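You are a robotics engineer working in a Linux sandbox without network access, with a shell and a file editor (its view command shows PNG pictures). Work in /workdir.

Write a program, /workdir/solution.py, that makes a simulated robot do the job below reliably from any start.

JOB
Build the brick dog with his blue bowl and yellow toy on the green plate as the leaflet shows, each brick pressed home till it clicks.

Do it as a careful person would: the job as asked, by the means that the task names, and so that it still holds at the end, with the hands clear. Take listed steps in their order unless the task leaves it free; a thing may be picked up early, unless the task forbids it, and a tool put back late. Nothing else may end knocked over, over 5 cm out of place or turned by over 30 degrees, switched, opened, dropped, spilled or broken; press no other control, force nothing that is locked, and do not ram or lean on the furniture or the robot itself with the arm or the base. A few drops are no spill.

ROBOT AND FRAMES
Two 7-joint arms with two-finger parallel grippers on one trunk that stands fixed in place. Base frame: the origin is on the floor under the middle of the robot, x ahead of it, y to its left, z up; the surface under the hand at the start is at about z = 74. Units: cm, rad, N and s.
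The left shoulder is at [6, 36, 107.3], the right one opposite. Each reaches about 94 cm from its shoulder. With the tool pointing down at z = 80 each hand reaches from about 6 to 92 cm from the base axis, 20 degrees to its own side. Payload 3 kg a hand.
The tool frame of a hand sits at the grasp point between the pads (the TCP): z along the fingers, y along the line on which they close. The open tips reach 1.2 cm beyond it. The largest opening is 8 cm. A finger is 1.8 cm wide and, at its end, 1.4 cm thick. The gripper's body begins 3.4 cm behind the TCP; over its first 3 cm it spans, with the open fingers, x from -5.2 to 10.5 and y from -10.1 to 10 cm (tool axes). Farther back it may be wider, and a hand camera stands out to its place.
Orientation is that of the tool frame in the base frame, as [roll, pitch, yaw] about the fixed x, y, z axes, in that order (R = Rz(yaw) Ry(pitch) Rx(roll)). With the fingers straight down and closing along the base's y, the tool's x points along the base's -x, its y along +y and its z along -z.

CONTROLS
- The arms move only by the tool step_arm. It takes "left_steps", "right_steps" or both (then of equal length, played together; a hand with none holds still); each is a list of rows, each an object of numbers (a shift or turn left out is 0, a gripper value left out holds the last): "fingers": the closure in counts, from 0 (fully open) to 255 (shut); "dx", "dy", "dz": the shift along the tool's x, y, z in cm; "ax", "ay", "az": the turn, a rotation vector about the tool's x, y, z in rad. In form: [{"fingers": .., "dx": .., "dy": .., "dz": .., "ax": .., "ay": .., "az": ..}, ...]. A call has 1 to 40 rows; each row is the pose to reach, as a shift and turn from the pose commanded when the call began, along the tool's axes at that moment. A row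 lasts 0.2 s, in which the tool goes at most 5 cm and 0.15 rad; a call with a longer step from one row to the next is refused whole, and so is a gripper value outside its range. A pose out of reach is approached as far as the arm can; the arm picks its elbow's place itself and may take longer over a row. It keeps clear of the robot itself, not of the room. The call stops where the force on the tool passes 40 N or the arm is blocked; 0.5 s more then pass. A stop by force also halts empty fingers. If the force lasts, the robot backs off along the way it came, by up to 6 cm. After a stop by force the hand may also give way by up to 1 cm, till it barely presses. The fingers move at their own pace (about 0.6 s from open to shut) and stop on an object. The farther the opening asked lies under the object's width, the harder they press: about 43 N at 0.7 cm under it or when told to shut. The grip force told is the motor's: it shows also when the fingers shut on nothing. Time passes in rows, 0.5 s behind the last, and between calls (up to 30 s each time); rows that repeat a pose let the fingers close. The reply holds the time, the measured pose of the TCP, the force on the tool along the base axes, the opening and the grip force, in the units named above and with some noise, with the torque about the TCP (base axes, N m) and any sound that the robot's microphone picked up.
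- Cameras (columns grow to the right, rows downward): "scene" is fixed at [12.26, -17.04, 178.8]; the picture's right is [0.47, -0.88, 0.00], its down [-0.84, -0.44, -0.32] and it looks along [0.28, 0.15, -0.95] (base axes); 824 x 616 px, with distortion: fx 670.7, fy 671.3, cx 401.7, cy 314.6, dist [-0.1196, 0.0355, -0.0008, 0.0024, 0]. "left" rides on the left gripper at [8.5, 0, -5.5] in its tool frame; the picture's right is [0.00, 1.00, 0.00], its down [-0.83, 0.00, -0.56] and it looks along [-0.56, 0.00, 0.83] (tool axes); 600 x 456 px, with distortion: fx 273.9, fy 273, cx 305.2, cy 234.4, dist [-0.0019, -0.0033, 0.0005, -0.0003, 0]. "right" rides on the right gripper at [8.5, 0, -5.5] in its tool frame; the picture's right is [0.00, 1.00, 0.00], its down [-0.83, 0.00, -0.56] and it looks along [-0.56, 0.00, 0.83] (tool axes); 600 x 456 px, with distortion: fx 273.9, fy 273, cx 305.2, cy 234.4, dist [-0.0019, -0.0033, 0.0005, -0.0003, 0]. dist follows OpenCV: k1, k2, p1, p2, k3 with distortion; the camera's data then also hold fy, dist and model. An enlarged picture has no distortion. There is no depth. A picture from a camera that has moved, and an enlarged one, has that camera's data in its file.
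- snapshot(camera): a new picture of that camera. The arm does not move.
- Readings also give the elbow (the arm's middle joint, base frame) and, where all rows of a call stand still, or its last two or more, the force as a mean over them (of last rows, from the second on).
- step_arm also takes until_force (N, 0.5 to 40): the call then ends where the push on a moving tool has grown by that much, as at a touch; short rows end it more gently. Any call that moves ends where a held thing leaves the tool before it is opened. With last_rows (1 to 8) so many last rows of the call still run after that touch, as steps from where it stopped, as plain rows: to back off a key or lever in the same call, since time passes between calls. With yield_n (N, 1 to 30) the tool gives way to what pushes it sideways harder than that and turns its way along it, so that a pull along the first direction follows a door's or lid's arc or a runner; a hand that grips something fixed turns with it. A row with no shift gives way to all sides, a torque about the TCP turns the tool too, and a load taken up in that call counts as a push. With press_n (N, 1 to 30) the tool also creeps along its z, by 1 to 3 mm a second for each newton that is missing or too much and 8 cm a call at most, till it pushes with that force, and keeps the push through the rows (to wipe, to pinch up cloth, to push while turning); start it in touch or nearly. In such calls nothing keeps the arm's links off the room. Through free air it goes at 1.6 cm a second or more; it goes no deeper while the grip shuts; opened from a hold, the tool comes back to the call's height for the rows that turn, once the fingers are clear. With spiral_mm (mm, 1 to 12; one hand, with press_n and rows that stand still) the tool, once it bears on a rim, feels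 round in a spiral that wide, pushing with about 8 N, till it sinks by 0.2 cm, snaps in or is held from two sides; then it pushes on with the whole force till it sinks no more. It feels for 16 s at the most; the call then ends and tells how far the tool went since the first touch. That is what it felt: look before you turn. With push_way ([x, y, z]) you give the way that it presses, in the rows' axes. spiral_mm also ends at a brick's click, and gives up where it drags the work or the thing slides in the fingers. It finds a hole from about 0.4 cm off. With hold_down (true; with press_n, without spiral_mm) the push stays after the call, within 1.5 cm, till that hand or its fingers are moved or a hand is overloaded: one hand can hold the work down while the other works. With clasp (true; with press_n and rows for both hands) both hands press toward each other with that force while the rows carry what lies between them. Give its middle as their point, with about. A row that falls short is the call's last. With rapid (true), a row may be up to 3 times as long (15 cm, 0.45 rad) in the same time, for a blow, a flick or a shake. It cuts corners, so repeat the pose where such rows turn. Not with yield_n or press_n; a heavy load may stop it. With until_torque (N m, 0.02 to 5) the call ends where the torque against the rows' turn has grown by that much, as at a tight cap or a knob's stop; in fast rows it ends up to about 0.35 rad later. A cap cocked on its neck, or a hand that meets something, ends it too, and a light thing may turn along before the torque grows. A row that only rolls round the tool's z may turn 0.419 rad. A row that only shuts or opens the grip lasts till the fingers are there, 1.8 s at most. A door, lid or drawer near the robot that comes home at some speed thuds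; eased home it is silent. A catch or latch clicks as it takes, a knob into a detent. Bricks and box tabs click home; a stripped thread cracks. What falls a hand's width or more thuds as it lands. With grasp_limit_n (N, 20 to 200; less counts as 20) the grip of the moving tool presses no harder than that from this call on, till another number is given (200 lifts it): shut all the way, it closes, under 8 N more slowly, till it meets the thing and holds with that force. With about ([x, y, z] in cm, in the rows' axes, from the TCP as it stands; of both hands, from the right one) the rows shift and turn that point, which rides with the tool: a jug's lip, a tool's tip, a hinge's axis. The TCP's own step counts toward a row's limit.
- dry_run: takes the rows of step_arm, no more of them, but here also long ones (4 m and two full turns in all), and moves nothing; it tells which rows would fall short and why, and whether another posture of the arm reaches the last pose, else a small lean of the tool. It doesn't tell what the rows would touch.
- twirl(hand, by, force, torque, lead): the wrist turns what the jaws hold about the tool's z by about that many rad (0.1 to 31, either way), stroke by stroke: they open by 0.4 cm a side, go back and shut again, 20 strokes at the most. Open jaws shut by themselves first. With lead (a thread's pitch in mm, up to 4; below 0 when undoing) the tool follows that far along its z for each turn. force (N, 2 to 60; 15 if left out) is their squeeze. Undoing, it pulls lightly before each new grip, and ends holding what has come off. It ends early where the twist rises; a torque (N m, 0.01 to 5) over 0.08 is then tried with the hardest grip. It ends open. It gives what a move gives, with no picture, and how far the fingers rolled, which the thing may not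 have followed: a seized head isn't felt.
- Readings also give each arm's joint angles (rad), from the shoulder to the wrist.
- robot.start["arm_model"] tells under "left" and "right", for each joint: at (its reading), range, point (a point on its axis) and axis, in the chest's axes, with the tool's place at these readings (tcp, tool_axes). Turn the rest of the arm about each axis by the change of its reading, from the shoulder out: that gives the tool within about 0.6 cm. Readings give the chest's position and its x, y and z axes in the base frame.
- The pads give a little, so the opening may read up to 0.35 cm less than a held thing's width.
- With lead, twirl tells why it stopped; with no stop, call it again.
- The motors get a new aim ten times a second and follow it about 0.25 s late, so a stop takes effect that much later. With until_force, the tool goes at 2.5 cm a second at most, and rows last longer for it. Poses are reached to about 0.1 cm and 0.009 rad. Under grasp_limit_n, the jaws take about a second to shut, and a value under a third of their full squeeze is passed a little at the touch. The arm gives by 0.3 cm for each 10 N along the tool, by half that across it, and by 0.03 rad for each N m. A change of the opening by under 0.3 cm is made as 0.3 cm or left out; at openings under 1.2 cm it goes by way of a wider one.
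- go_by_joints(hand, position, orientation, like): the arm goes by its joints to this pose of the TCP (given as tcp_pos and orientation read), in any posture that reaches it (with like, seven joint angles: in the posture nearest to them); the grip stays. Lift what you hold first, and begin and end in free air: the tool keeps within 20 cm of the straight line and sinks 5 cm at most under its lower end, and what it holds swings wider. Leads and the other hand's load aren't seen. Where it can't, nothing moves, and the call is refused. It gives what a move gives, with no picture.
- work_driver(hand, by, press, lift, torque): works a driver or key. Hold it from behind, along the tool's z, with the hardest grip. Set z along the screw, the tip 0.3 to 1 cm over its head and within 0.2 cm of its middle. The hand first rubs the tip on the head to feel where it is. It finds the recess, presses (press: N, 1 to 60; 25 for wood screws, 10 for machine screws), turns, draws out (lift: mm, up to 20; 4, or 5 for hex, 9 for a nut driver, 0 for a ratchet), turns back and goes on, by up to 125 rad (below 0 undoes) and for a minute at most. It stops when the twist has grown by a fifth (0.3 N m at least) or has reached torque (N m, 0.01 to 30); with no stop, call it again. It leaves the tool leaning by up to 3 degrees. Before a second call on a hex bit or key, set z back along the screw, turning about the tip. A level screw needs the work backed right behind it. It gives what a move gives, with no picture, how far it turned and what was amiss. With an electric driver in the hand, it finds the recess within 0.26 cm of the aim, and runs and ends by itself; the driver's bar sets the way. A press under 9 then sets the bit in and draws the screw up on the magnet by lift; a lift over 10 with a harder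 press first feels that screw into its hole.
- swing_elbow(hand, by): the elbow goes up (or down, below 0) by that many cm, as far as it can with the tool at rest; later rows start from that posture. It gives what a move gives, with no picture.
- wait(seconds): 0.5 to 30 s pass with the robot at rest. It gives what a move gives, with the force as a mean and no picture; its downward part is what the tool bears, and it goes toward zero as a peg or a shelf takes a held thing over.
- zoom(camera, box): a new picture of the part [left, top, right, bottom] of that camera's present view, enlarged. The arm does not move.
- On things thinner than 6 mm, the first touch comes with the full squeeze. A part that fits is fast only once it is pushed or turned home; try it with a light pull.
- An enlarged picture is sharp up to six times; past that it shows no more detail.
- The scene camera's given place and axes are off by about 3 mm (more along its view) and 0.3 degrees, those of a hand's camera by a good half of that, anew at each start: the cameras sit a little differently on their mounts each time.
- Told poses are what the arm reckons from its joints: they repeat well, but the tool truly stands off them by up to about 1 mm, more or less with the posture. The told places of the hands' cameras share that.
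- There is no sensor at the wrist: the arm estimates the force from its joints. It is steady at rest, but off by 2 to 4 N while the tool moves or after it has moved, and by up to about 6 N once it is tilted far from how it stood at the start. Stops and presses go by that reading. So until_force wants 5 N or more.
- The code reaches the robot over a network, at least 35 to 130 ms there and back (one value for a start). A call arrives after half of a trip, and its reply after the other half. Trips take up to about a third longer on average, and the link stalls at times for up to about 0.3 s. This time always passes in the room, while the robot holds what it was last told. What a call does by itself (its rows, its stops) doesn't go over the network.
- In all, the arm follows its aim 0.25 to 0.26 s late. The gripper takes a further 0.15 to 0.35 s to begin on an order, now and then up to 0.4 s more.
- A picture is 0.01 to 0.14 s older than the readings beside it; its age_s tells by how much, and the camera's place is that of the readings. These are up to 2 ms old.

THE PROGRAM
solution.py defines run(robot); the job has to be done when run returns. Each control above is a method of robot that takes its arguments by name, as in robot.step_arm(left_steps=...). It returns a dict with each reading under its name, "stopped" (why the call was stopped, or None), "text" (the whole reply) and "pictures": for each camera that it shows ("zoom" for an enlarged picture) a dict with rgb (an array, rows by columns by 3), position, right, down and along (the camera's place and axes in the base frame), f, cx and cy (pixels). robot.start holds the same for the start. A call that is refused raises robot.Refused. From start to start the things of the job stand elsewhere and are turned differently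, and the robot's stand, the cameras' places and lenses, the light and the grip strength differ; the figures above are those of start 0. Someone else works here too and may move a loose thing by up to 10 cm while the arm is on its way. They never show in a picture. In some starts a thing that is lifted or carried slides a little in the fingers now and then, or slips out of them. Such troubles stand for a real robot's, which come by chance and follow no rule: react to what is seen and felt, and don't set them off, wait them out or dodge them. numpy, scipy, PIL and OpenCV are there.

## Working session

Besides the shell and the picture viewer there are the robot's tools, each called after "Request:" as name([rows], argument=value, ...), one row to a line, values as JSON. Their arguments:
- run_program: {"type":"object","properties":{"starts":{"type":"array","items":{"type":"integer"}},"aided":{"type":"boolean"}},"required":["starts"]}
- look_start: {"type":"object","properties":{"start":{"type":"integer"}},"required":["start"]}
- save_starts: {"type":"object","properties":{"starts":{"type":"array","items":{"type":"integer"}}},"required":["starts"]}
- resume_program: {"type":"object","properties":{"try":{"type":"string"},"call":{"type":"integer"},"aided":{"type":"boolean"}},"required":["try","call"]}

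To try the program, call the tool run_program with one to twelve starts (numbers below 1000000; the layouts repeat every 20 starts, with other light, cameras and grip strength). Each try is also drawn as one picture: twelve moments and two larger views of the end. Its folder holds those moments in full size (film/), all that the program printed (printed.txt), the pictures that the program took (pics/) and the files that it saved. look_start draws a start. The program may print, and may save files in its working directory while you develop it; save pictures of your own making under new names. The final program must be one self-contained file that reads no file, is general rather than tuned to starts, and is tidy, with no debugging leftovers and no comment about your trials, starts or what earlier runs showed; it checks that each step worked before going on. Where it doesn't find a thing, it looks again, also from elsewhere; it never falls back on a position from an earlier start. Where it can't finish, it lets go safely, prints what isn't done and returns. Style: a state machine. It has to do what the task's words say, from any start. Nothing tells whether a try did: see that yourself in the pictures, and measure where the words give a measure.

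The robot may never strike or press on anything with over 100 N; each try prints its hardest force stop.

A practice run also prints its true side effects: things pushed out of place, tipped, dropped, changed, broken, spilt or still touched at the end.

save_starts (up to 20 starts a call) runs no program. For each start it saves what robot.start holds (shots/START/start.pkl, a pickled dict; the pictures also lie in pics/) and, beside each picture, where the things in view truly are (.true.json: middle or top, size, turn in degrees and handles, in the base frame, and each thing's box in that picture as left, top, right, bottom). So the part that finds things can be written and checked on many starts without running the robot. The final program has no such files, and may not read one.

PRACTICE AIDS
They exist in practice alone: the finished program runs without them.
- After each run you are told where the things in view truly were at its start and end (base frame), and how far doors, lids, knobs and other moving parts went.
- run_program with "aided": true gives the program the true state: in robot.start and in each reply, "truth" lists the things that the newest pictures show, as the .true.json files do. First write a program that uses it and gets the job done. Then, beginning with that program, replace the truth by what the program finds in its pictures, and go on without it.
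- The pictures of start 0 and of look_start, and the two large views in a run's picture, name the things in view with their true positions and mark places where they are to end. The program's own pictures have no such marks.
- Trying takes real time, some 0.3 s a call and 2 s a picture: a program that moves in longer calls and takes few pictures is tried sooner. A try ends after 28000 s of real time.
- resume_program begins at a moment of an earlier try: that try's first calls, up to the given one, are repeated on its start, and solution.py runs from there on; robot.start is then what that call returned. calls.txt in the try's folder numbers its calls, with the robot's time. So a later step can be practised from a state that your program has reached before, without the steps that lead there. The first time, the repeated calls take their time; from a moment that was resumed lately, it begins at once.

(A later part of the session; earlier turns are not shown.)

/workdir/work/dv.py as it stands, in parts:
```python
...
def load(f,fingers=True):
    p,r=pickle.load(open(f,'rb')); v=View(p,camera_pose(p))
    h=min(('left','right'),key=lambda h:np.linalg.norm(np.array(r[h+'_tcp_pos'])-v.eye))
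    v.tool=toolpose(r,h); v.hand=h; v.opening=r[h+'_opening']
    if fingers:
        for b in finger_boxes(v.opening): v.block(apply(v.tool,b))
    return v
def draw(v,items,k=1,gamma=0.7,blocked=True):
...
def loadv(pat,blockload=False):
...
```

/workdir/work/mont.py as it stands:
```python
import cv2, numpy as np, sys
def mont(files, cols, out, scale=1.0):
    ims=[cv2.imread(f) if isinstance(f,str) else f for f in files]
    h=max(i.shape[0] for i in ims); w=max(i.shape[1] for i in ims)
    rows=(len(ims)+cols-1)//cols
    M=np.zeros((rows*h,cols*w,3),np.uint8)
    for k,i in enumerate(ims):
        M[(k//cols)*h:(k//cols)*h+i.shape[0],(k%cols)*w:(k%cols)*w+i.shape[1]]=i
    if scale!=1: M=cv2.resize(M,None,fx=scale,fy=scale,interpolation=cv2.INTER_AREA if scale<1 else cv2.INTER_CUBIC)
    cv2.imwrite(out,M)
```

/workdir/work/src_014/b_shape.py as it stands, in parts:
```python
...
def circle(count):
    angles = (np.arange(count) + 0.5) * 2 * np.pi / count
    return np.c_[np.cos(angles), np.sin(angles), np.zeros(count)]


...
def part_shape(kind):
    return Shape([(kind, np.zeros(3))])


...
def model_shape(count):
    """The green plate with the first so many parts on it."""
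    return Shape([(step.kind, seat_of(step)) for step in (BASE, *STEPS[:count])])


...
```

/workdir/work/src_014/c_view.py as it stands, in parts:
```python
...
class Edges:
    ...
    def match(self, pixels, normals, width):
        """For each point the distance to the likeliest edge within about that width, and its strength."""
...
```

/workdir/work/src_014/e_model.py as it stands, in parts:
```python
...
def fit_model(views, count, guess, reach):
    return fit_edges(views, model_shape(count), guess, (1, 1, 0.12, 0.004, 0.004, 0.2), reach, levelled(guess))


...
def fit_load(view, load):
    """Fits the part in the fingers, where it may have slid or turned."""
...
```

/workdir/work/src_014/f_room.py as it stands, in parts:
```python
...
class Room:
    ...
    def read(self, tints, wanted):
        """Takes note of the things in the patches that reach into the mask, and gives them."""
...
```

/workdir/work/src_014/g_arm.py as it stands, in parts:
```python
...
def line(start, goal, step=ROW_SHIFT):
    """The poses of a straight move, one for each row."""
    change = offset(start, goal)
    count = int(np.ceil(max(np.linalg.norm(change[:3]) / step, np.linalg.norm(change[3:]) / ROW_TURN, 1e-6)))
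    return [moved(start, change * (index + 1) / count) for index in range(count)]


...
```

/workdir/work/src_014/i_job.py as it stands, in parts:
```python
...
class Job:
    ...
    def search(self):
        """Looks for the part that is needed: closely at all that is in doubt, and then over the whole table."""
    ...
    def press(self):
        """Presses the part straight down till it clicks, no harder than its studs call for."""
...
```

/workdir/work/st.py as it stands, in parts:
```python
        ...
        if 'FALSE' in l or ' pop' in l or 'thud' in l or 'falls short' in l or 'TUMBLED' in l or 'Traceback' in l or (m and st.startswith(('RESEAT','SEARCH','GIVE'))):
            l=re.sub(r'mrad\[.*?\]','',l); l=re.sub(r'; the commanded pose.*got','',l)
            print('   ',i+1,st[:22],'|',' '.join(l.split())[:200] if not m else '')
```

View /workdir/runs/014_start1/film.png

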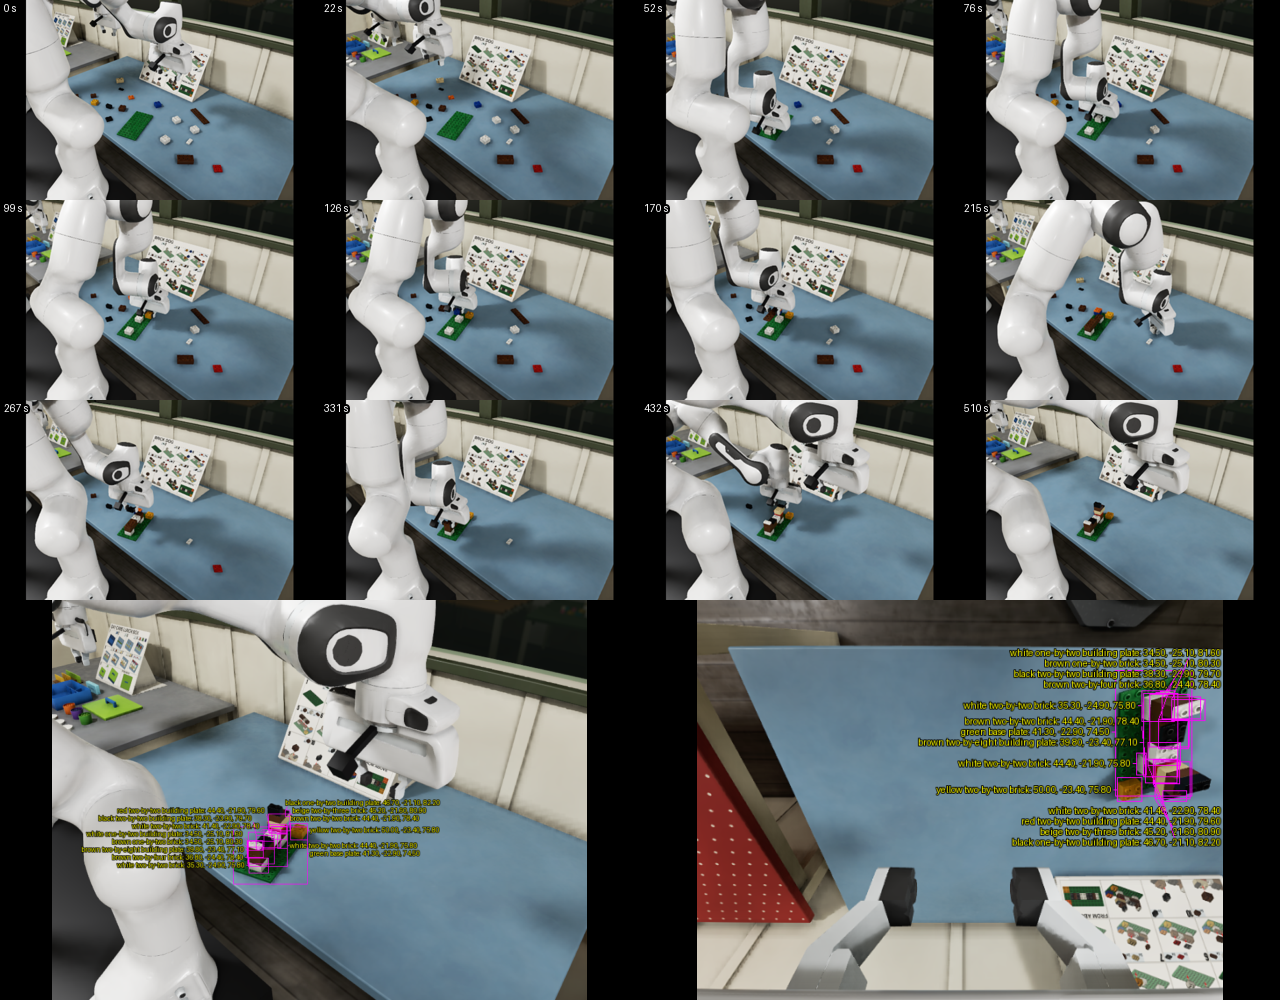

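```bash
cd /workdir && f(){ sed -n "$2p" runs/014_start$1/log.txt | grep -v "mount\|found" | sed 's/; the commanded pose.*got//; s/stopped in row/stop/; s/(the readings.*//' | cut -c1-150 | tr -s ' '; echo; }; f 7 790,885
```

```text
 453.7 ALIGN 14 black 1x2 plate
 453.7 pic v173_14_ALIGN_z
 453.7 load mm[-1.1 -0. -0.6] mrad[0 0 0] sup 0.80 in hand [-0.14 -0.01 1.43]
 455.6 r 4 rows -> [62.8 -7.17 86.22] h6 err mm[-0.1 -0.2 0.4] mrad[ 0 -1 5] F [0.0, -0.3, -0.8] o 3.1 
 457.1 r 5 rows -> [62.8 -7.17 84.22] h6 err mm[ 0.2 -0.1 -0.1] mrad[ 0 -1 -3] F [-0.2, -0.6, -0.6] o 3.1 until
 457.1 pic v174_14_ALIGN_z
 457.1 load mm[ 0.5 -0. 0.3] mrad[0 0 0] sup 0.80 in hand [-0.1 -0. 1.4]
 457.1 pic v175_14_ALIGN
 457.1 model [57.38 -7.79 74.01 y6.3] mm[-0. -0.1 -0.1] mrad[-1 -1 -1] sup 0.86
 457.1 PRESS 14 black 1x2 plate
 458.8 r 4 rows -> [62.84 -7.17 83.8 ] h6 err mm[-0.3 0.5 0.4] mrad[-1 1 -4] F [-0.9, -0.8, -0.8] o 3.1 
 460.3 r 5 rows -> [62.84 -7.17 83.13] h6 err mm[-0.8 0.7 -2.8] mrad[-3 -1 -4] F [-1.7, -1.9, 4.5] o 3.1 
 461.3 r 2 rows -> [62.84 -7.17 82.96] h6 err mm[-0.9 0.7 -4.5] mrad[-2 -2 -4] F [-1.2, -0.9, 6.4] o 3.1 
 462.2 r 2 rows -> [62.84 -7.17 82.83] h6 err mm[-1.6 0.7 -5.6] mrad[-2 -6 -4] F [-0.4, -2.5, 9.3] o 3.1 pop 
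 463.1 r 2 rows -> [62.84 -7.17 83.36] h6 err mm[ 0.1 0.7 -0.3] mrad[-1 1 -5] F [-0.4, -1.7, -0.8] o 3.1 
 463.1 RESEAT 14 black 1x2 plate
 463.1 pic v176_14_RESEAT_z
 463.1 load mm[0. 0.1 0. ] mrad[0 0 0] sup 0.81 in hand [-0.09 -0.01 1.4 ]
 463.1 pic v177_14_RESEAT
 463.1 model [57.39 -7.78 74.00 y6.4] mm[ 0.2 0.1 -0.1] mrad[1 0 1] sup 0.78
 464.6 r 3 rows -> [62.84 -7.17 83.86] h6 err mm[ 0.3 0.8 -0. ] mrad[-1 1 -5] F [0.4, -0.9, -2.0] o 3.1 
 464.6 PRESS 14 black 1x2 plate
 465.7 r 3 rows -> [62.98 -7.15 83.69] h6 err mm[-0.2 0.1 0.1] mrad[ 0 2 -4] F [0.7, -0.6, -2.0] o 3.1 
 467.3 r 5 rows -> [62.98 -7.15 83.02] h6 err mm[-1. 0.1 -2.6] mrad[0 2 3] F [-0.4, -1.2, 2.6] o 3.1 
 468.2 r 2 rows -> [62.98 -7.15 82.83] h6 err mm[-1. 0.2 -3.4] mrad[-2 0 3] F [0.3, 0.0, 3.8] o 3.1 
 469.1 r 2 rows -> [62.98 -7.15 82.72] h6 err mm[-0.9 0.1 -3.3] mrad[-2 0 3] F [0.6, 0.2, 3.4] o 3.1 
 470.1 r 2 rows -> [62.98 -7.15 82.6 ] h6 err mm[-0.9 0.1 -4.1] mrad[-2 0 3] F [0.0, 0.3, 5.5] o 3.1 
 471.0 r 2 rows -> [62.98 -7.15 82.43] h6 err mm[-0.9 0.1 -5.7] mrad[-2 0 3] F [-1.1, -0.3, 8.2] o 3.1 
 472.0 r 2 rows -> [62.98 -7.15 82.97] h6 err mm[-0.2 -0. -0.5] mrad[0 2 3] F [-0.5, -0.4, -0.9] o 3.1 
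 472.0 RESEAT 14 black 1x2 plate
 472.0 pic v178_14_RESEAT_z
 472.0 load mm[-1.7 -0. -1.2] mrad[ 0 -1 0] sup 0.81 in hand [-0.14 0. 1.43]
 472.0 pic v179_14_RESEAT
 472.0 model [57.31 -7.80 74.01 y6.4] mm[-0.9 -0.1 0.2] mrad[0 0 1] sup 0.79
 473.2 r 1 rows -> [62.98 -7.15 82.97] h6 err mm[-0.3 -0. -0.5] mrad[0 2 3] F [-0.1, 0.0, -1.1] o 4.1 
 474.5 r 4 rows -> [62.99 -7.15 89.99] h6 err mm[-0. 0.4 -0.6] mrad[0 1 2] F [-0.7, -0.1, -1.1] o 4.1 
 474.5 VERIFY 14 black 1x2 plate
 474.5 pic v180_15_VERIFY
 474.5 model [57.30 -7.79 74.01 y6.4] mm[-0. 0.2 -0.1] mrad[ 0 1 -1] sup 0.75
 474.5 model [54.12 -8.15 74.00 y-173.6] mm[1.2 0.4 0. ] mrad[ 0 1 -7] sup 0.63
 474.5 model [54.12 -8.15 74.02 y6.4] mm[-1.2 -0.4 0.2] mrad[ 1 0 -7] sup 0.54
 474.5 CHOOSE 15 brown 2x2 brick
 474.5 plan right brown 2x2 brick cost 0.1 ready True cpu 0.0
 474.5 APPROACH 15 brown 2x2 brick
 476.9 r 7 rows -> [48.05 7.64 82.85] h1 err mm[0.1 0.6 0.4] mrad[0 0 2] F [0.3, 0.7, -0.9] o 4.82 
 476.9 pic v181_15_APPROACH
 476.9 pic v182_15_APPROACH_z
 476.9 + brown 2x2 brick [47.98 7.47 73.97 y90.8] 0.93 
 476.9 GRASP 15 brown 2x2 brick
 479.0 r 3 rows -> [47.98 7.47 78.85] h1 err mm[-0.7 -0.5 -0.1] mrad[ 0 0 -4] F [0.0, -1.6, -0.8] o 4.82 
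 480.9 r 7 rows -> [47.98 7.47 75.85] h1 err mm[0.1 0.1 0.9] mrad[ 0 2 -2] F [0.1, 1.1, -0.8] o 4.82 until
 482.1 r 1 rows -> [47.98 7.47 75.81] h1 err mm[0.3 0.1 0.1] mrad[ 0 0 -2] F [0.1, 1.3, -0.5] o 3.1 
 483.4 r 4 rows -> [47.98 7.47 79.85] h1 err mm[-0.2 -0.3 -0.2] mrad[ 0 0 -4] F [1.4, 0.8, -0.1] o 3.1 
 483.4 pic v183_15_GRASP_z
 483.4 load mm[ 0.4 -0. 0.5] mrad[ 1 -1 -1] sup 0.89 in hand [-0.04 -0. 1.8 ]
 483.4 CARRY 15 brown 2x2 brick
 485.7 r 7 rows -> [60.45 -7.43 89.49] h6 err mm[ 0.5 0.1 -0.1] mrad[-2 -2 2] F [0.0, -0.4, -1.9] o 3.1 
 485.7 pic v184_15_CARRY
 485.7 model [57.29 -7.76 74.00 y6.4] mm[-0.1 0.3 -0.1] mrad[0 1 0] sup 0.77
 485.7 model [59.09 -7.57 74.00 y6.4] mm[-1.5 -0.9 -0. ] mrad[ 0 -1 -3] sup 0.44
 485.7 model [54.11 -8.12 73.99 y6.4] mm[-1.3 -0.6 -0.1] mrad[ 0 1 -4] sup 0.56
 485.7 ALIGN 15 brown 2x2 brick
 485.7 pic v185_15_ALIGN_z
 485.7 load mm[0. 0. 0.] mrad[0 0 0] sup 0.89 in hand [-0.03 -0. 1.8 ]
 487.6 r 4 rows -> [60.15 -7.43 86.58] h6 err mm[ 0.3 -0.3 -0.3] mrad[-3 -3 2] F [0.5, 0.2, -0.6] o 3.1 
 489.2 r 5 rows -> [60.15 -7.43 84.58] h6 err mm[-0.2 -0.7 -0.2] mrad[-3 -3 2] F [0.1, 0.0, 0.8] o 3.1 until
 489.2 pic v186_15_ALIGN_z
 489.2 load mm[-0.1 -0. 0.1] mrad[-1 0 0] sup 0.87 in hand [-0.02 -0.01 1.8 ]
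 489.2 pic v187_15_ALIGN
 489.2 model [57.29 -7.78 73.99 y6.4] mm[-0.1 -0.2 -0.2] mrad[ 1 -1 1] sup 0.79
 489.2 PRESS 15 brown 2x2 brick
 490.8 r 4 rows -> [60.44 -7.43 84.16] h7 err mm[0.4 0.2 0.1] mrad[-1 -2 3] F [-0.6, 0.3, -0.4] o 3.1 
 492.6 r 6 rows -> [60.44 -7.43 83.19] h7 err mm[-0.6 0.8 -7. ] mrad[-2 1 2] F [-5.4, -1.1, 12.0] o 3.1 
 493.8 r 3 rows -> [60.44 -7.43 82.92] h7 err mm[-1.1 1.1 -9.6] mrad[-2 0 2] F [-6.7, -3.3, 18.0] o 3.1 click 
 494.7 r 2 rows -> [60.44 -7.43 83.85] h7 err mm[-0.4 0.5 -0.3] mrad[1 2 3] F [-1.5, -0.7, 1.4] o 3.1 
 494.7 RESEAT 15 brown 2x2 brick
 494.7 pic v188_15_RESEAT_z
 494.7 load mm[ 0. 0. -0.] mrad[0 0 0] sup 0.87 in hand [-0.02 -0. 1.8 ]
 494.7 pic v189_15_RESEAT
 494.7 model [57.37 -7.72 73.99 y6.4] mm[0.9 0.5 0.1] mrad[ 0 0 -1] sup 0.81
 496.4 r 4 rows -> [60.44 -7.43 84.35] h7 err mm[ 0.1 0.5 -0.3] mrad[1 3 3] F [-0.7, -0.7, -0.7] o 3.1 
 496.4 PRESS 15 brown 2x2 brick
 497.5 r 3 rows -> [60.55 -7.36 84.16] h6 err mm[-0.1 0. 0.4] mrad[1 2 2] F [-0.4, 0.0, -0.6] o 3.1 
 499.3 r 6 rows -> [60.55 -7.36 83.19] h6 err mm[-0.6 0.4 -5.6] mrad[-1 -1 1] F [-2.9, -0.4, 8.2] o 3.1 
```

```bash
cd /workdir && f(){ sed -n "$2p" runs/014_start$1/log.txt | grep -v "mount\|found\|pic" | sed 's/; the commanded pose.*got//; s/stopped in row/stop/; s/(the readings.*//' | cut -c1-150 | tr -s ' '; echo; }; f 1 370,378; f 1 497,510; f 1 589,598; f 17 341,352; f 12 188,250
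```

```text
 198.8 model [41.56 -22.78 74.00 y18.3] mm[ 0. -0.4 -0. ] mrad[-1 0 -1] sup 0.87
 198.8 PRESS 6 brown 2x4 brick
 200.5 r 3 rows -> [ 37.02 -24.28 79.72] h18 err mm[ 0.5 0.1 -0.2] mrad[0 1 1] F [0.1, 1.3, 1.5] o 3.07 
 202.9 r 9 rows -> [ 37.02 -24.28 78.15] h18 err mm[-0.4 0. -8.9] mrad[ 1 -3 1] F [0.7, 0.6, 2.7] o 3.07 click stop 9 (right hand): the force 
 203.9 r 2 rows -> [ 37.02 -24.28 79.01] h18 err mm[-0.3 0.1 -0.3] mrad[ 1 -3 1] F [-0.8, -0.3, 4.7] o 3.07 
 205.2 r 1 rows -> [ 37.02 -24.28 79.01] h18 err mm[-0. 0.2 0.8] mrad[ 1 -3 1] F [0.6, 0.3, 0.1] o 4.09 
 206.7 r 4 rows -> [ 37.02 -24.26 85.95] h18 err mm[ 0.3 -0.4 0.1] mrad[1 2 1] F [-0.5, 1.2, 0.1] o 4.09 
 206.7 VERIFY 6 brown 2x4 brick

 270.3 model [41.44 -22.89 74.04 y18.3] mm[-0.1 0.5 0.5] mrad[ 0 -3 4] sup 0.81
 270.3 PRESS 9 black 2x2 plate
 272.1 r 3 rows -> [ 38.37 -23.9 81.16] h18 err mm[ 0.1 -0.3 -0.1] mrad[1 1 1] F [0.8, 0.1, 1.5] o 3.07 
 274.1 r 6 rows -> [ 38.37 -23.9 80.19] h18 err mm[-0.4 -0.1 -5.9] mrad[ 6 -4 2] F [-6.5, -4.7, 32.4] o 3.07 
 275.1 r 2 rows -> [ 38.37 -23.9 80.03] h18 err mm[-1.3 -0.2 -7.6] mrad[ 4 -6 2] F [-0.8, 1.7, 2.1] o 3.07 stop 2 (right hand): the force on t
 276.9 r 6 rows -> [ 38.37 -23.9 79.82] h18 err mm[-1.3 0.1 -5.6] mrad[ 2 -8 -1] F [-0.4, -1.7, 33.1] o 3.07 click 
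 278.1 r 2 rows -> [ 38.37 -23.9 80.35] h18 err mm[-0.8 0.5 -0.4] mrad[ 1 -6 -1] F [1.2, 1.2, 4.5] o 3.07 
 279.8 r 1 rows -> [ 38.37 -23.9 80.35] h18 err mm[-0.7 0.6 -0.4] mrad[ 1 -6 -1] F [0.6, 0.0, 0.8] o 4.06 
 281.5 r 4 rows -> [ 38.41 -23.84 87.38] h18 err mm[ 0.6 -0.3 0.6] mrad[ 1 5 -2] F [-0.4, 1.0, -0.8] o 4.06 
 281.5 VERIFY 9 black 2x2 plate
 281.5 model [41.45 -22.85 74.01 y18.3] mm[ 0.1 0.4 -0.3] mrad[0 2 0] sup 0.80

 326.2 model [41.42 -22.82 74.08 y18.4] mm[-0.5 0.6 0.7] mrad[ 0 -1 2] sup 0.84
 326.2 PRESS 11 brown 1x2 brick
 327.9 r 3 rows -> [ 34.62 -25.09 81.58] h18 err mm[-0.2 0.2 -0.1] mrad[0 1 4] F [1.1, 1.4, 1.1] o 3.07 
 329.6 r 5 rows -> [ 34.62 -25.09 80.91] h18 err mm[-0.3 -0.5 -0.1] mrad[-1 -1 2] F [-0.1, 1.1, 4.6] o 3.07 
 330.9 r 4 rows -> [ 34.62 -25.09 80.47] h18 err mm[-0.3 -0.2 -3.8] mrad[-1 1 4] F [0.2, 1.1, 0.6] o 3.07 click stop 3 (right hand): the force 
 332.2 r 2 rows -> [ 34.62 -25.09 80.82] h18 err mm[ 0.6 -1. -2.2] mrad[0 1 2] F [0.3, 1.2, -1.0] o 3.07 
 333.2 r 1 rows -> [ 34.62 -25.09 80.82] h18 err mm[ 0.2 -0.8 -2.2] mrad[ 1 1 -5] F [0.5, 0.4, -0.3] o 4.09 
 335.5 r 4 rows -> [ 34.62 -25.15 87.98] h18 err mm[ 0.4 0.3 -0.4] mrad[-1 -1 -4] F [0.2, -0.2, -0.9] o 4.09 
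 335.5 VERIFY 11 brown 1x2 brick

 219.6 model [41.48 -17.28 73.98 y178.0] mm[-0.2 0.4 0.6] mrad[ 1 0 -1] sup 0.82
 219.6 PRESS 4 orange 2x2 plate
 221.2 r 3 rows -> [ 33.43 -20.19 78.63] h178 err mm[-0.5 0.6 -0.2] mrad[-1 1 -1] F [-1.6, 0.6, 0.6] o 3.08 
 223.0 r 6 rows -> [ 33.43 -20.19 77.66] h178 err mm[ 0.1 0.5 -5.9] mrad[ 1 8 -3] F [-3.3, -2.5, 29.2] o 3.08 
 224.0 r 2 rows -> [ 33.43 -20.19 77.5 ] h178 err mm[ 0.2 0.4 -7.2] mrad[ 1 8 -3] F [-3.1, -2.4, 32.4] o 3.08 
 225.3 r 3 rows -> [ 33.43 -20.19 77.25] h178 err mm[-0.7 0.7 -5.1] mrad[ 0 1 -3] F [-3.3, -0.5, 8.3] o 3.1 stop 3 (right hand): the force on 
 227.1 r 6 rows -> [ 33.43 -20.19 76.79] h178 err mm[-0.6 0.8 -7. ] mrad[ 0 8 -1] F [-6.6, -2.1, 30.2] o 3.12 click 
 228.1 r 2 rows -> [ 33.43 -20.19 77.46] h178 err mm[ 0.2 0.4 -0.1] mrad[ 0 3 -1] F [-0.2, 0.0, 2.0] o 3.1 
 229.3 r 1 rows -> [ 33.43 -20.19 77.46] h178 err mm[ 0.2 0.4 -0.1] mrad[ 0 3 -1] F [0.0, 0.2, 2.1] o 4.1 
 231.0 r 4 rows -> [ 33.45 -20.22 84.47] h178 err mm[-0.6 0.4 0.2] mrad[ 3 2 -1] F [-0.7, -0.3, 1.6] o 4.1 
 231.0 VERIFY 4 orange 2x2 plate

 96.3 r 4 rows -> [ 55.71 -19.89 79.49] h80 err mm[-0. 0.1 -0.5] mrad[-2 -3 -3] F [0.4, 1.5, 0.1] o 3.1 
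 97.9 r 5 rows -> [ 55.71 -19.89 77.49] h80 err mm[-0.2 0.2 -0.4] mrad[-2 -3 -2] F [-0.7, 1.3, 0.5] o 3.1 until
 97.9 load mm[-0.2 -0. 0.1] mrad[0 0 0] sup 0.89 in hand [-0.02 -0. 1.77]
 97.9 model [63.03 -24.37 74.00 y169.8] mm[ 0.2 -0.3 0.3] mrad[ 0 1 -1] sup 0.86
 97.9 PRESS 2 yellow 2x2 brick
 99.6 r 4 rows -> [ 55.71 -19.83 77.1 ] h80 err mm[-0.4 -0.2 -0.2] mrad[-3 -1 -5] F [-1.4, -0.3, 0.8] o 3.1 
 101.4 r 6 rows -> [ 55.71 -19.83 76.13] h80 err mm[-0.4 -0.7 -6.9] mrad[5 4 5] F [-5.0, -0.5, 15.6] o 3.1 
 102.6 r 3 rows -> [ 55.71 -19.83 75.85] h80 err mm[-0.6 -0.8 -9.5] mrad[3 4 3] F [-6.5, -1.0, 20.0] o 3.1 
 103.6 r 2 rows -> [ 55.71 -19.83 76.77] h80 err mm[-0.3 0.4 0.2] mrad[6 1 3] F [-0.8, 0.9, 0.1] o 3.1 
 103.6 RESEAT 2 yellow 2x2 brick
 103.6 load mm[0.1 0. 0. ] mrad[0 2 0] sup 0.88 in hand [-0.03 0. 1.77]
 103.6 model [63.00 -24.35 74.01 y169.7] mm[ 0.3 -0.1 0. ] mrad[-1 0 -2] sup 0.86
 105.1 r 3 rows -> [ 55.71 -19.83 77.27] h80 err mm[ 0.2 0.5 -0.3] mrad[4 3 3] F [-2.3, 1.2, 0.7] o 3.1 
 105.1 PRESS 2 yellow 2x2 brick
 106.3 r 3 rows -> [ 55.7 -19.74 77.04] h80 err mm[-0.4 -0.1 0. ] mrad[5 5 0] F [-0.6, 1.9, 1.5] o 3.1 
 108.1 r 6 rows -> [ 55.7 -19.74 76.07] h80 err mm[-0.4 -0.6 -7.5] mrad[-2 0 2] F [-3.7, 1.1, 15.9] o 3.1 
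 109.3 r 3 rows -> [ 55.7 -19.74 75.85] h80 err mm[-0.4 -0.7 -9.6] mrad[-2 0 2] F [-6.4, 0.0, 23.5] o 3.1 
 110.3 r 2 rows -> [ 55.7 -19.74 76.78] h80 err mm[0.2 0.3 0.5] mrad[-3 2 2] F [1.0, 1.9, 2.5] o 3.1 
 110.3 RESEAT 2 yellow 2x2 brick
 110.3 load mm[ 0.6 -0. -0.6] mrad[0 0 0] sup 0.86 in hand [-0.02 -0. 1.77]
 110.3 model [62.96 -24.34 73.99 y169.5] mm[ 0.4 -0. -0.1] mrad[ 1 -1 -4] sup 0.85
 112.0 r 4 rows -> [ 55.7 -19.74 77.28] h80 err mm[ 0. 0.6 -0. ] mrad[-3 2 0] F [-0.6, 2.2, 0.6] o 3.1 
 112.0 PRESS 2 yellow 2x2 brick
 113.2 r 3 rows -> [ 55.67 -19.76 77.02] h79 err mm[-0.3 -0. 0.2] mrad[-2 1 -4] F [-0.9, 1.2, 1.7] o 3.1 
 115.0 r 6 rows -> [ 55.67 -19.76 76.05] h79 err mm[-0.5 -0.8 -7.4] mrad[-6 -1 -4] F [-4.3, 1.4, 16.9] o 3.1 
 116.2 r 3 rows -> [ 55.67 -19.76 75.82] h79 err mm[-0.7 -1.3 -9.6] mrad[-6 -1 -4] F [-6.5, 0.5, 23.9] o 3.1 
 117.2 r 2 rows -> [ 55.67 -19.76 76.75] h79 err mm[-0.1 0. 0.2] mrad[-2 1 -4] F [-0.2, 1.3, 1.3] o 3.1 
 117.2 RESEAT 2 yellow 2x2 brick
 117.2 load mm[ 0.9 0. -0.7] mrad[0 0 0] sup 0.87 in hand [-0.02 0. 1.77]
 117.2 model [62.97 -24.32 73.99 y169.6] mm[-0.1 -0.3 0. ] mrad[0 0 3] sup 0.86
 118.7 r 3 rows -> [ 55.67 -19.76 77.25] h79 err mm[-0.1 0. 0. ] mrad[-2 1 -4] F [-0.2, 1.2, -0.1] o 3.1 
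 118.7 PRESS 2 yellow 2x2 brick
 119.9 r 3 rows -> [ 55.7 -19.59 77.02] h80 err mm[ 0. -0.6 0. ] mrad[-3 2 -1] F [-0.4, 1.4, -0.4] o 3.1 
 121.7 r 6 rows -> [ 55.7 -19.59 76.05] h80 err mm[-0.1 -0.8 -7.5] mrad[ 1 2 -1] F [-3.5, 0.6, 16.5] o 3.1 
 122.9 r 3 rows -> [ 55.7 -19.59 75.83] h80 err mm[-0.1 -0.9 -9.7] mrad[ 1 4 -1] F [-5.2, 0.1, 21.3] o 3.1 
 123.9 r 2 rows -> [ 55.7 -19.59 76.77] h80 err mm[ 0.2 0.4 -0.1] mrad[-3 2 -1] F [-0.5, 2.1, 0.7] o 3.1 
 123.9 RESEAT 2 yellow 2x2 brick
 123.9 load mm[ 0.8 -0. -0.7] mrad[0 1 0] sup 0.87 in hand [-0.03 0. 1.77]
 123.9 model [62.98 -24.26 73.98 y169.4] mm[ 0. -0.6 -0.1] mrad[ 0 0 -5] sup 0.85
 126.0 r 6 rows -> [ 55.7 -19.59 80.77] h80 err mm[0.3 0.3 0.2] mrad[-3 2 -1] F [-0.8, -0.4, 0.1] o 3.1 
 126.0 SET_DOWN 2 yellow 2x2 brick
 130.3 r 18 rows -> [ 50.23 -13.73 80.77] h-45 err mm[0.3 0.1 0.2] mrad[-2 1 -1] F [-0.2, 1.2, 0.9] o 3.1 
 130.3 load mm[ 0. -0. 0.1] mrad[0 0 0] sup 0.90 in hand [-0.03 -0. 1.76]
 131.7 r 2 rows -> [ 50.23 -13.73 78.56] h-45 err mm[-0. -0.9 0.4] mrad[-2 1 -1] F [-0.8, 1.4, 1.3] o 3.1 
 133.7 r 7 rows -> [ 50.23 -13.73 75.81] h-45 err mm[-0.6 0.1 0.1] mrad[-2 1 -1] F [-0.8, 0.6, 0.2] o 3.1 until
```

```bash
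cd /workdir && cat > work/t18.py <<'E'
import re,glob,sys,numpy as np
import matplotlib; matplotlib.use('Agg'); import matplotlib.pyplot as plt
rows=[]
for d in sorted(glob.glob('/workdir/runs/014_start*')):
    st='';base=None
    for l in open(d+'/log.txt'):
        m=re.match(r' *[\d.]+ ([A-Z_]+) (\d+)',l)
        if m: st,n=m.group(1),int(m.group(2)); base=None; continue
        m=re.search(r'([lr]) (\d+) rows -> \[(.*?)\] h(-?\d+) err mm\[(.*?)\] mrad\[(.*?)\] F \[(.*?)\] o ([\d.]+) (.*)',l)
        if m and st=='PRESS':
            p=np.array(m.group(3).split(),float); e=np.array(m.group(5).split(),float); F=np.array(m.group(7).split(','),float)
            if base is None: base=F; seat=p[2]-0.7; continue
            if 'stopped' in l: continue
            sh=np.array([6,36 if m.group(1)=='l' else -36]); r=np.linalg.norm(p[:2]-sh)
            h=np.radians(float(m.group(4))); out=(p[:2]-sh)/r
            ew=-e[0]*np.array([np.cos(h),np.sin(h)])+e[1]*np.array([-np.sin(h),np.cos(h)])
            if e[2]<-1: rows.append((r,-e[2]/10,F[2]-base[2],'click' in l,n,p[2]-e[2]/10-seat,ew@out,(F-base)[:2]@out,np.cos(h-np.arctan2(out[1],out[0]))))
a=np.array(rows,float); np.save('work/press.npy',a)
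fig,ax=plt.subplots(1,3,figsize=(15,5))
s=ax[0].scatter(a[:,1],a[:,2],c=a[:,0],cmap='jet',s=14); plt.colorbar(s); ax[0].grid(); ax[0].set_title('F vs lag, colour r')
k=a[:,1]>0.3
ax[1].scatter(a[k,0],(a[k,2]+2.5)/a[k,1],c=a[k,8],cmap='jet',s=14); ax[1].grid(); ax[1].set_title('(F+2.5)/lag vs r')
ax[2].scatter(a[:,5],a[:,2],c=np.where(a[:,3]>0,'g','r'),s=14); ax[2].grid(); ax[2].set_title('F vs height, green click')
plt.tight_layout(); plt.savefig('work/m0.png',dpi=80)
E
python work/t18.py
```

```text
Traceback (most recent call last):
  File "/workdir/work/t18.py", line 2, in <module>
    import matplotlib; matplotlib.use('Agg'); import matplotlib.pyplot as plt
    ^^^^^^^^^^^^^^^^^
ModuleNotFoundError: No module named 'matplotlib'
```

View /workdir/work/m0.png

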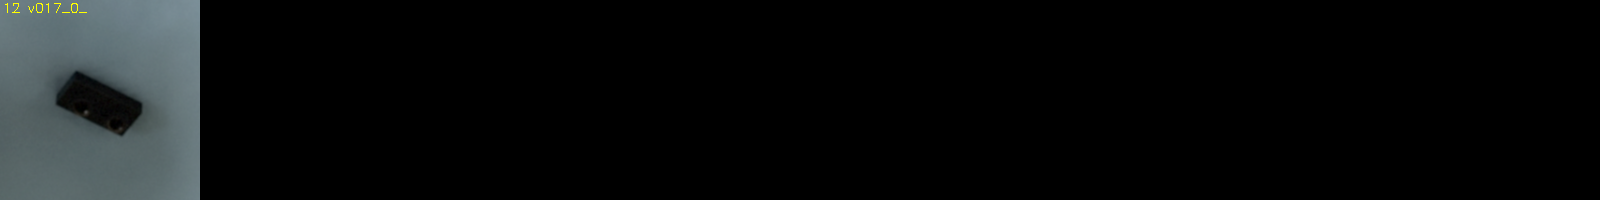

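```bash
cd /workdir && cat > work/plot.py <<'E'
import cv2,numpy as np
def sc(x,y,c=None,title='',W=480,H=400):
    im=np.full((H,W,3),255,np.uint8); x=np.asarray(x,float); y=np.asarray(y,float)
    def ticks(v):
        lo,hi=v.min(),v.max(); s=10**np.floor(np.log10((hi-lo)/4)); s*= 5 if (hi-lo)/s>25 else 2 if (hi-lo)/s>10 else 1
        return lo-.03*(hi-lo),hi+.03*(hi-lo),np.arange(np.ceil(lo/s),hi/s+1e-9)*s
    x0,x1,xt=ticks(x); y0,y1,yt=ticks(y)
    P=lambda a,b:(int(35+(a-x0)/(x1-x0)*(W-45)),int(H-20-(b-y0)/(y1-y0)*(H-40)))
    for t in xt: cv2.line(im,P(t,y0),P(t,y1),(220,)*3); cv2.putText(im,'%g'%round(t,3),(P(t,y0)[0]-10,H-5),0,.38,0)
    for t in yt: cv2.line(im,P(x0,t),P(x1,t),(220,)*3); cv2.putText(im,'%g'%round(t,3),(0,P(x0,t)[1]+4),0,.38,0)
    c=np.zeros(len(x)) if c is None else np.asarray(c,float)
    col=cv2.applyColorMap(np.uint8(25+(c-c.min())/max(np.ptp(c),1e-9)*210)[:,None],cv2.COLORMAP_JET)[:,0]
    for a,b,k in zip(x,y,col): cv2.circle(im,P(a,b),2,tuple(map(int,k)),-1)
    cv2.putText(im,title+' [blue %.3g red %.3g]'%(c.min(),c.max()),(40,13),0,.42,0); return im
def save(*ims): cv2.imwrite('/workdir/work/m0.png',np.hstack(ims))
E
python - <<'E'
s=open('/workdir/work/t18.py').read()
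s=s.replace("import matplotlib; matplotlib.use('Agg'); import matplotlib.pyplot as plt","from plot import *")
s=s[:s.index("fig,ax")]+"""k=a[:,1]>0.3
save(sc(a[:,1],a[:,2],a[:,0],'F vs lag, r'),sc(a[k,0],(a[k,2]+2.5)/a[k,1],a[k,8],'(F+2.5)/lag vs r, cos'),sc(a[:,5],a[:,2],a[:,3],'F vs height, click'))
"""
open('/workdir/work/t18.py','w').write(s)
E
python work/t18.py
```

```text
(no output)
```

View /workdir/work/m0.png

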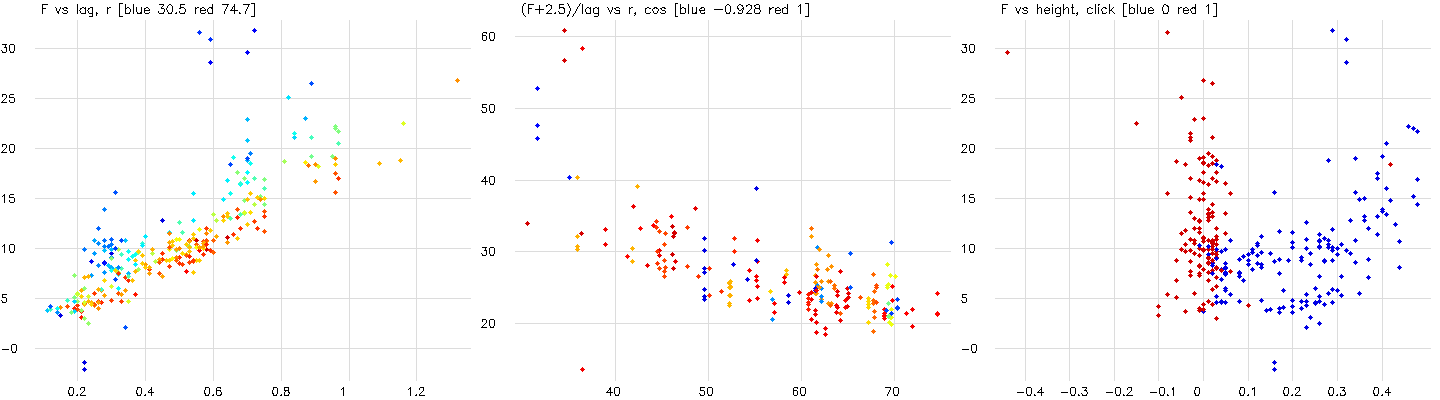

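```bash
cd /workdir && cat work/dv.py work/sh.py; ls runs/014_start12 | grep "_2_.*png" | tr '\n' ' '; sed -n 250,300p runs/014_start12/log.txt | grep -v "mount\|found\|pic" | cut -c1-130 | tr -s ' ' | grep -A9 "ALIGN\|PRESS" | tail -16
```

```text
import glob,pickle,sys
_src=''.join(open(f).read() for f in sorted(glob.glob('/workdir/src/[a-y]_*.py')))
open('/workdir/work/_all.py','w').write(_src)
exec(compile(_src,'/workdir/work/_all.py','exec'),globals())
from mont import mont
np.set_printoptions(precision=3,suppress=True,linewidth=160)
def toolpose(r,h):
    T=np.eye(4);T[:3,:3]=Rotation.from_euler('xyz',r[h+'_orientation']).as_matrix();T[:3,3]=r[h+'_tcp_pos'];return T
def load(f,fingers=True):
    p,r=pickle.load(open(f,'rb')); v=View(p,camera_pose(p))
    h=min(('left','right'),key=lambda h:np.linalg.norm(np.array(r[h+'_tcp_pos'])-v.eye))
    v.tool=toolpose(r,h); v.hand=h; v.opening=r[h+'_opening']
    if fingers:
        for b in finger_boxes(v.opening): v.block(apply(v.tool,b))
    return v
def draw(v,items,k=1,gamma=0.7,blocked=True):
    im=(255*(v.rgb[...,::-1]/255.)**gamma).astype(np.uint8)
    im=cv2.resize(im,None,fx=k,fy=k,interpolation=cv2.INTER_CUBIC)
    if blocked:
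        cs,_=cv2.findContours(cv2.resize(v.blocked,None,fx=k,fy=k,interpolation=cv2.INTER_NEAREST),cv2.RETR_LIST,cv2.CHAIN_APPROX_NONE); cv2.drawContours(im,cs,-1,(255,0,255),1)
    for shape,pose in items:
        e=Edges(v,shape,pose,most=4000)
        if not len(e.points): continue
        px,_=e.project(pose); ag=e.agreement(pose)
        for p,a in zip(px,ag): cv2.circle(im,tuple(np.round(((p+.5)*k-.5)*8).astype(int)),8,(0,int(255*min(1,a*1.5)),int(255*min(1,2-2*a))),-1,cv2.LINE_AA,3)
    return im
def kindof(t): return t and Kind(*t)
def loadv(pat,blockload=False):
    f=sorted(glob.glob('/workdir/runs/'+pat+'*.pkl'))[0]
    d=pickle.load(open(f,'rb')); rgb=cv2.imread(f[:-4]+'.png')[...,::-1]; T=d['told']
    v=View(dict(rgb=rgb,f=d['f'],cx=d['middle'][0],cy=d['middle'][1],right=T[:3,0],down=T[:3,1],along=T[:3,2],position=T[:3,3]),T@d['correction'])
    v.tool=d['tool'];v.d=d;v.name=f.split('/')[-2][4:]+' '+f.split('/')[-1][:-4]
    for b in finger_boxes(d['opening']): v.block(apply(v.tool,b))
    v.load=d['load'] and Load(Kind(*d['load'][0]),d['load'][1])
    R=v.room=Room();R.table,R.leaflet,R.model,R.built=d['table'],d['leaflet'],d['model'],d['built']
    R.things=[Thing(kindof(k),p,o) for k,p,o in d['things']]
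    if blockload and v.load: v.block(apply(v.tool@v.load.pose,part_shape(v.load.kind).outline),int(0.15*v.scale_at(v.tool[:3,3]))+1)
    return v
def show(pats,cols=3,scale=1,over=True,gamma=.6,out='m0.png'):
    ims=[]
    for p in pats:
        v=loadv(p);items=[]
        if over and v.load: items.append((part_shape(v.load.kind),v.tool@v.load.pose))
        im=draw(v,items,gamma=gamma,blocked=False);cv2.putText(im,v.name,(4,16),0,.55,(0,255,255),1,cv2.LINE_AA);ims.append(im)
    mont(ims,cols,'/workdir/work/'+out,scale)
# usage: sh.py cols scale run:n,n,n ...
from dv import *
pats=[f'{a.split(":")[0]}/v{int(n):03d}_' for a in sys.argv[3:] for n in a.split(':')[1].split(',')]
show(pats,int(sys.argv[1]),float(sys.argv[2]))
v049_2_VERIFY.png v050_2_APPROACH.png v051_2_APPROACH_z.png v052_2_GRASP_z.png v053_2_CARRY.png v054_2_ALIGN_z.png v055_2_ALIGN_z.png v056_2_ALIGN.png v057_2_RESEAT_z.png v058_2_RESEAT.png v059_2_RESEAT_z.png v060_2_RESEAT.png v061_2_RESEAT_z.png v062_2_RESEAT.png v063_2_RESEAT_z.png v064_2_RESEAT.png v065_2_SET_DOWN.png v066_2_SET_DOWN_z.png v067_2_APPROACH.png v068_2_APPROACH_z.png v069_2_GRASP_z.png v070_2_CARRY.png v071_2_ALIGN_z.png v072_2_ALIGN_z.png v073_2_ALIGN.png  148.1 ALIGN 2 yellow 2x2 brick
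 148.1 load mm[ 0.1 0. -0.1] mrad[0 1 1] sup 0.90 in hand [-0.01 -0. 1.84]
 149.9 r 4 rows -> [ 55.71 -19.66 79.56] h79 err mm[-0.3 0. 0.3] mrad[ 4 1 -3] F [-0.1, -0.9, 1.1] o 3.1 
 151.5 r 5 rows -> [ 55.71 -19.66 77.56] h79 err mm[-0.1 0.3 0.1] mrad[ 2 1 -3] F [0.0, 0.5, -0.6] o 3.1 until
 151.5 load mm[-0.2 -0. 0.1] mrad[0 1 1] sup 0.88 in hand [ 0.01 -0. 1.84]
 151.5 model [62.96 -24.27 74.00 y169.3] mm[ 0.2 -0.1 0.2] mrad[-2 -1 0] sup 0.85
 151.5 PRESS 2 yellow 2x2 brick
 153.1 r 3 rows -> [ 55.7 -19.63 77.18] h79 err mm[-0. 0.1 0. ] mrad[-4 2 -3] F [-1.6, 1.2, 1.7] o 3.1 
 154.9 r 6 rows -> [ 55.7 -19.63 76.21] h79 err mm[-0.4 -0.5 -5.3] mrad[-4 0 -3] F [-4.6, 0.0, 11.9] o 3.1 
 156.0 r 3 rows -> [ 55.7 -19.63 75.99] h79 err mm[-0.6 -0.7 -4.9] mrad[ 0 1 -3] F [-1.9, 0.9, 11.5] o 3.1 click 
 157.0 r 2 rows -> [ 55.7 -19.63 76.45] h79 err mm[ 0.4 -0.1 -0.4] mrad[-2 0 5] F [-2.2, 1.0, 2.1] o 3.1 
 158.2 r 1 rows -> [ 55.7 -19.63 76.45] h79 err mm[ 0.4 -0.1 -0.4] mrad[-2 0 5] F [-2.6, 1.2, 1.7] o 4.19 
 159.6 r 4 rows -> [ 55.7 -19.65 83.46] h79 err mm[ 0.2 0.3 -0.1] mrad[-2 0 4] F [-2.1, 1.9, 1.1] o 4.19 
 159.6 VERIFY 2 yellow 2x2 brick
 159.6 model [62.97 -24.33 73.99 y168.9] mm[-0.2 0.5 -0.1] mrad[ 2 1 -6] sup 0.82
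 159.6 CHOOSE 3 blue 2x2 brick
```

```bash
cd /workdir/work && cat > t19.py <<'E'
from dv import *
ims=[]
for p in sys.argv[1:]:
    v=loadv(p); R=v.room
    f=fit_load(v,v.load); items=[(part_shape(v.load.kind),f.pose)]
    ims.append(draw(v,[],blocked=False))
    v2=loadv(p,True); m=fit_model([v2],R.built,R.model,.2)
    im=draw(v,items,blocked=False); im2=draw(v2,[(model_shape(R.built),m.pose)],blocked=False)
    base=draw(v,[],blocked=False); k=(im2!=base).any(-1); im[k]=im2[k]; ims.append(im)
mont(ims,2,'/workdir/work/m0.png',1.1)
E
python t19.py 014_start12/v057 014_start12/v063
```

```text
(no output)
```

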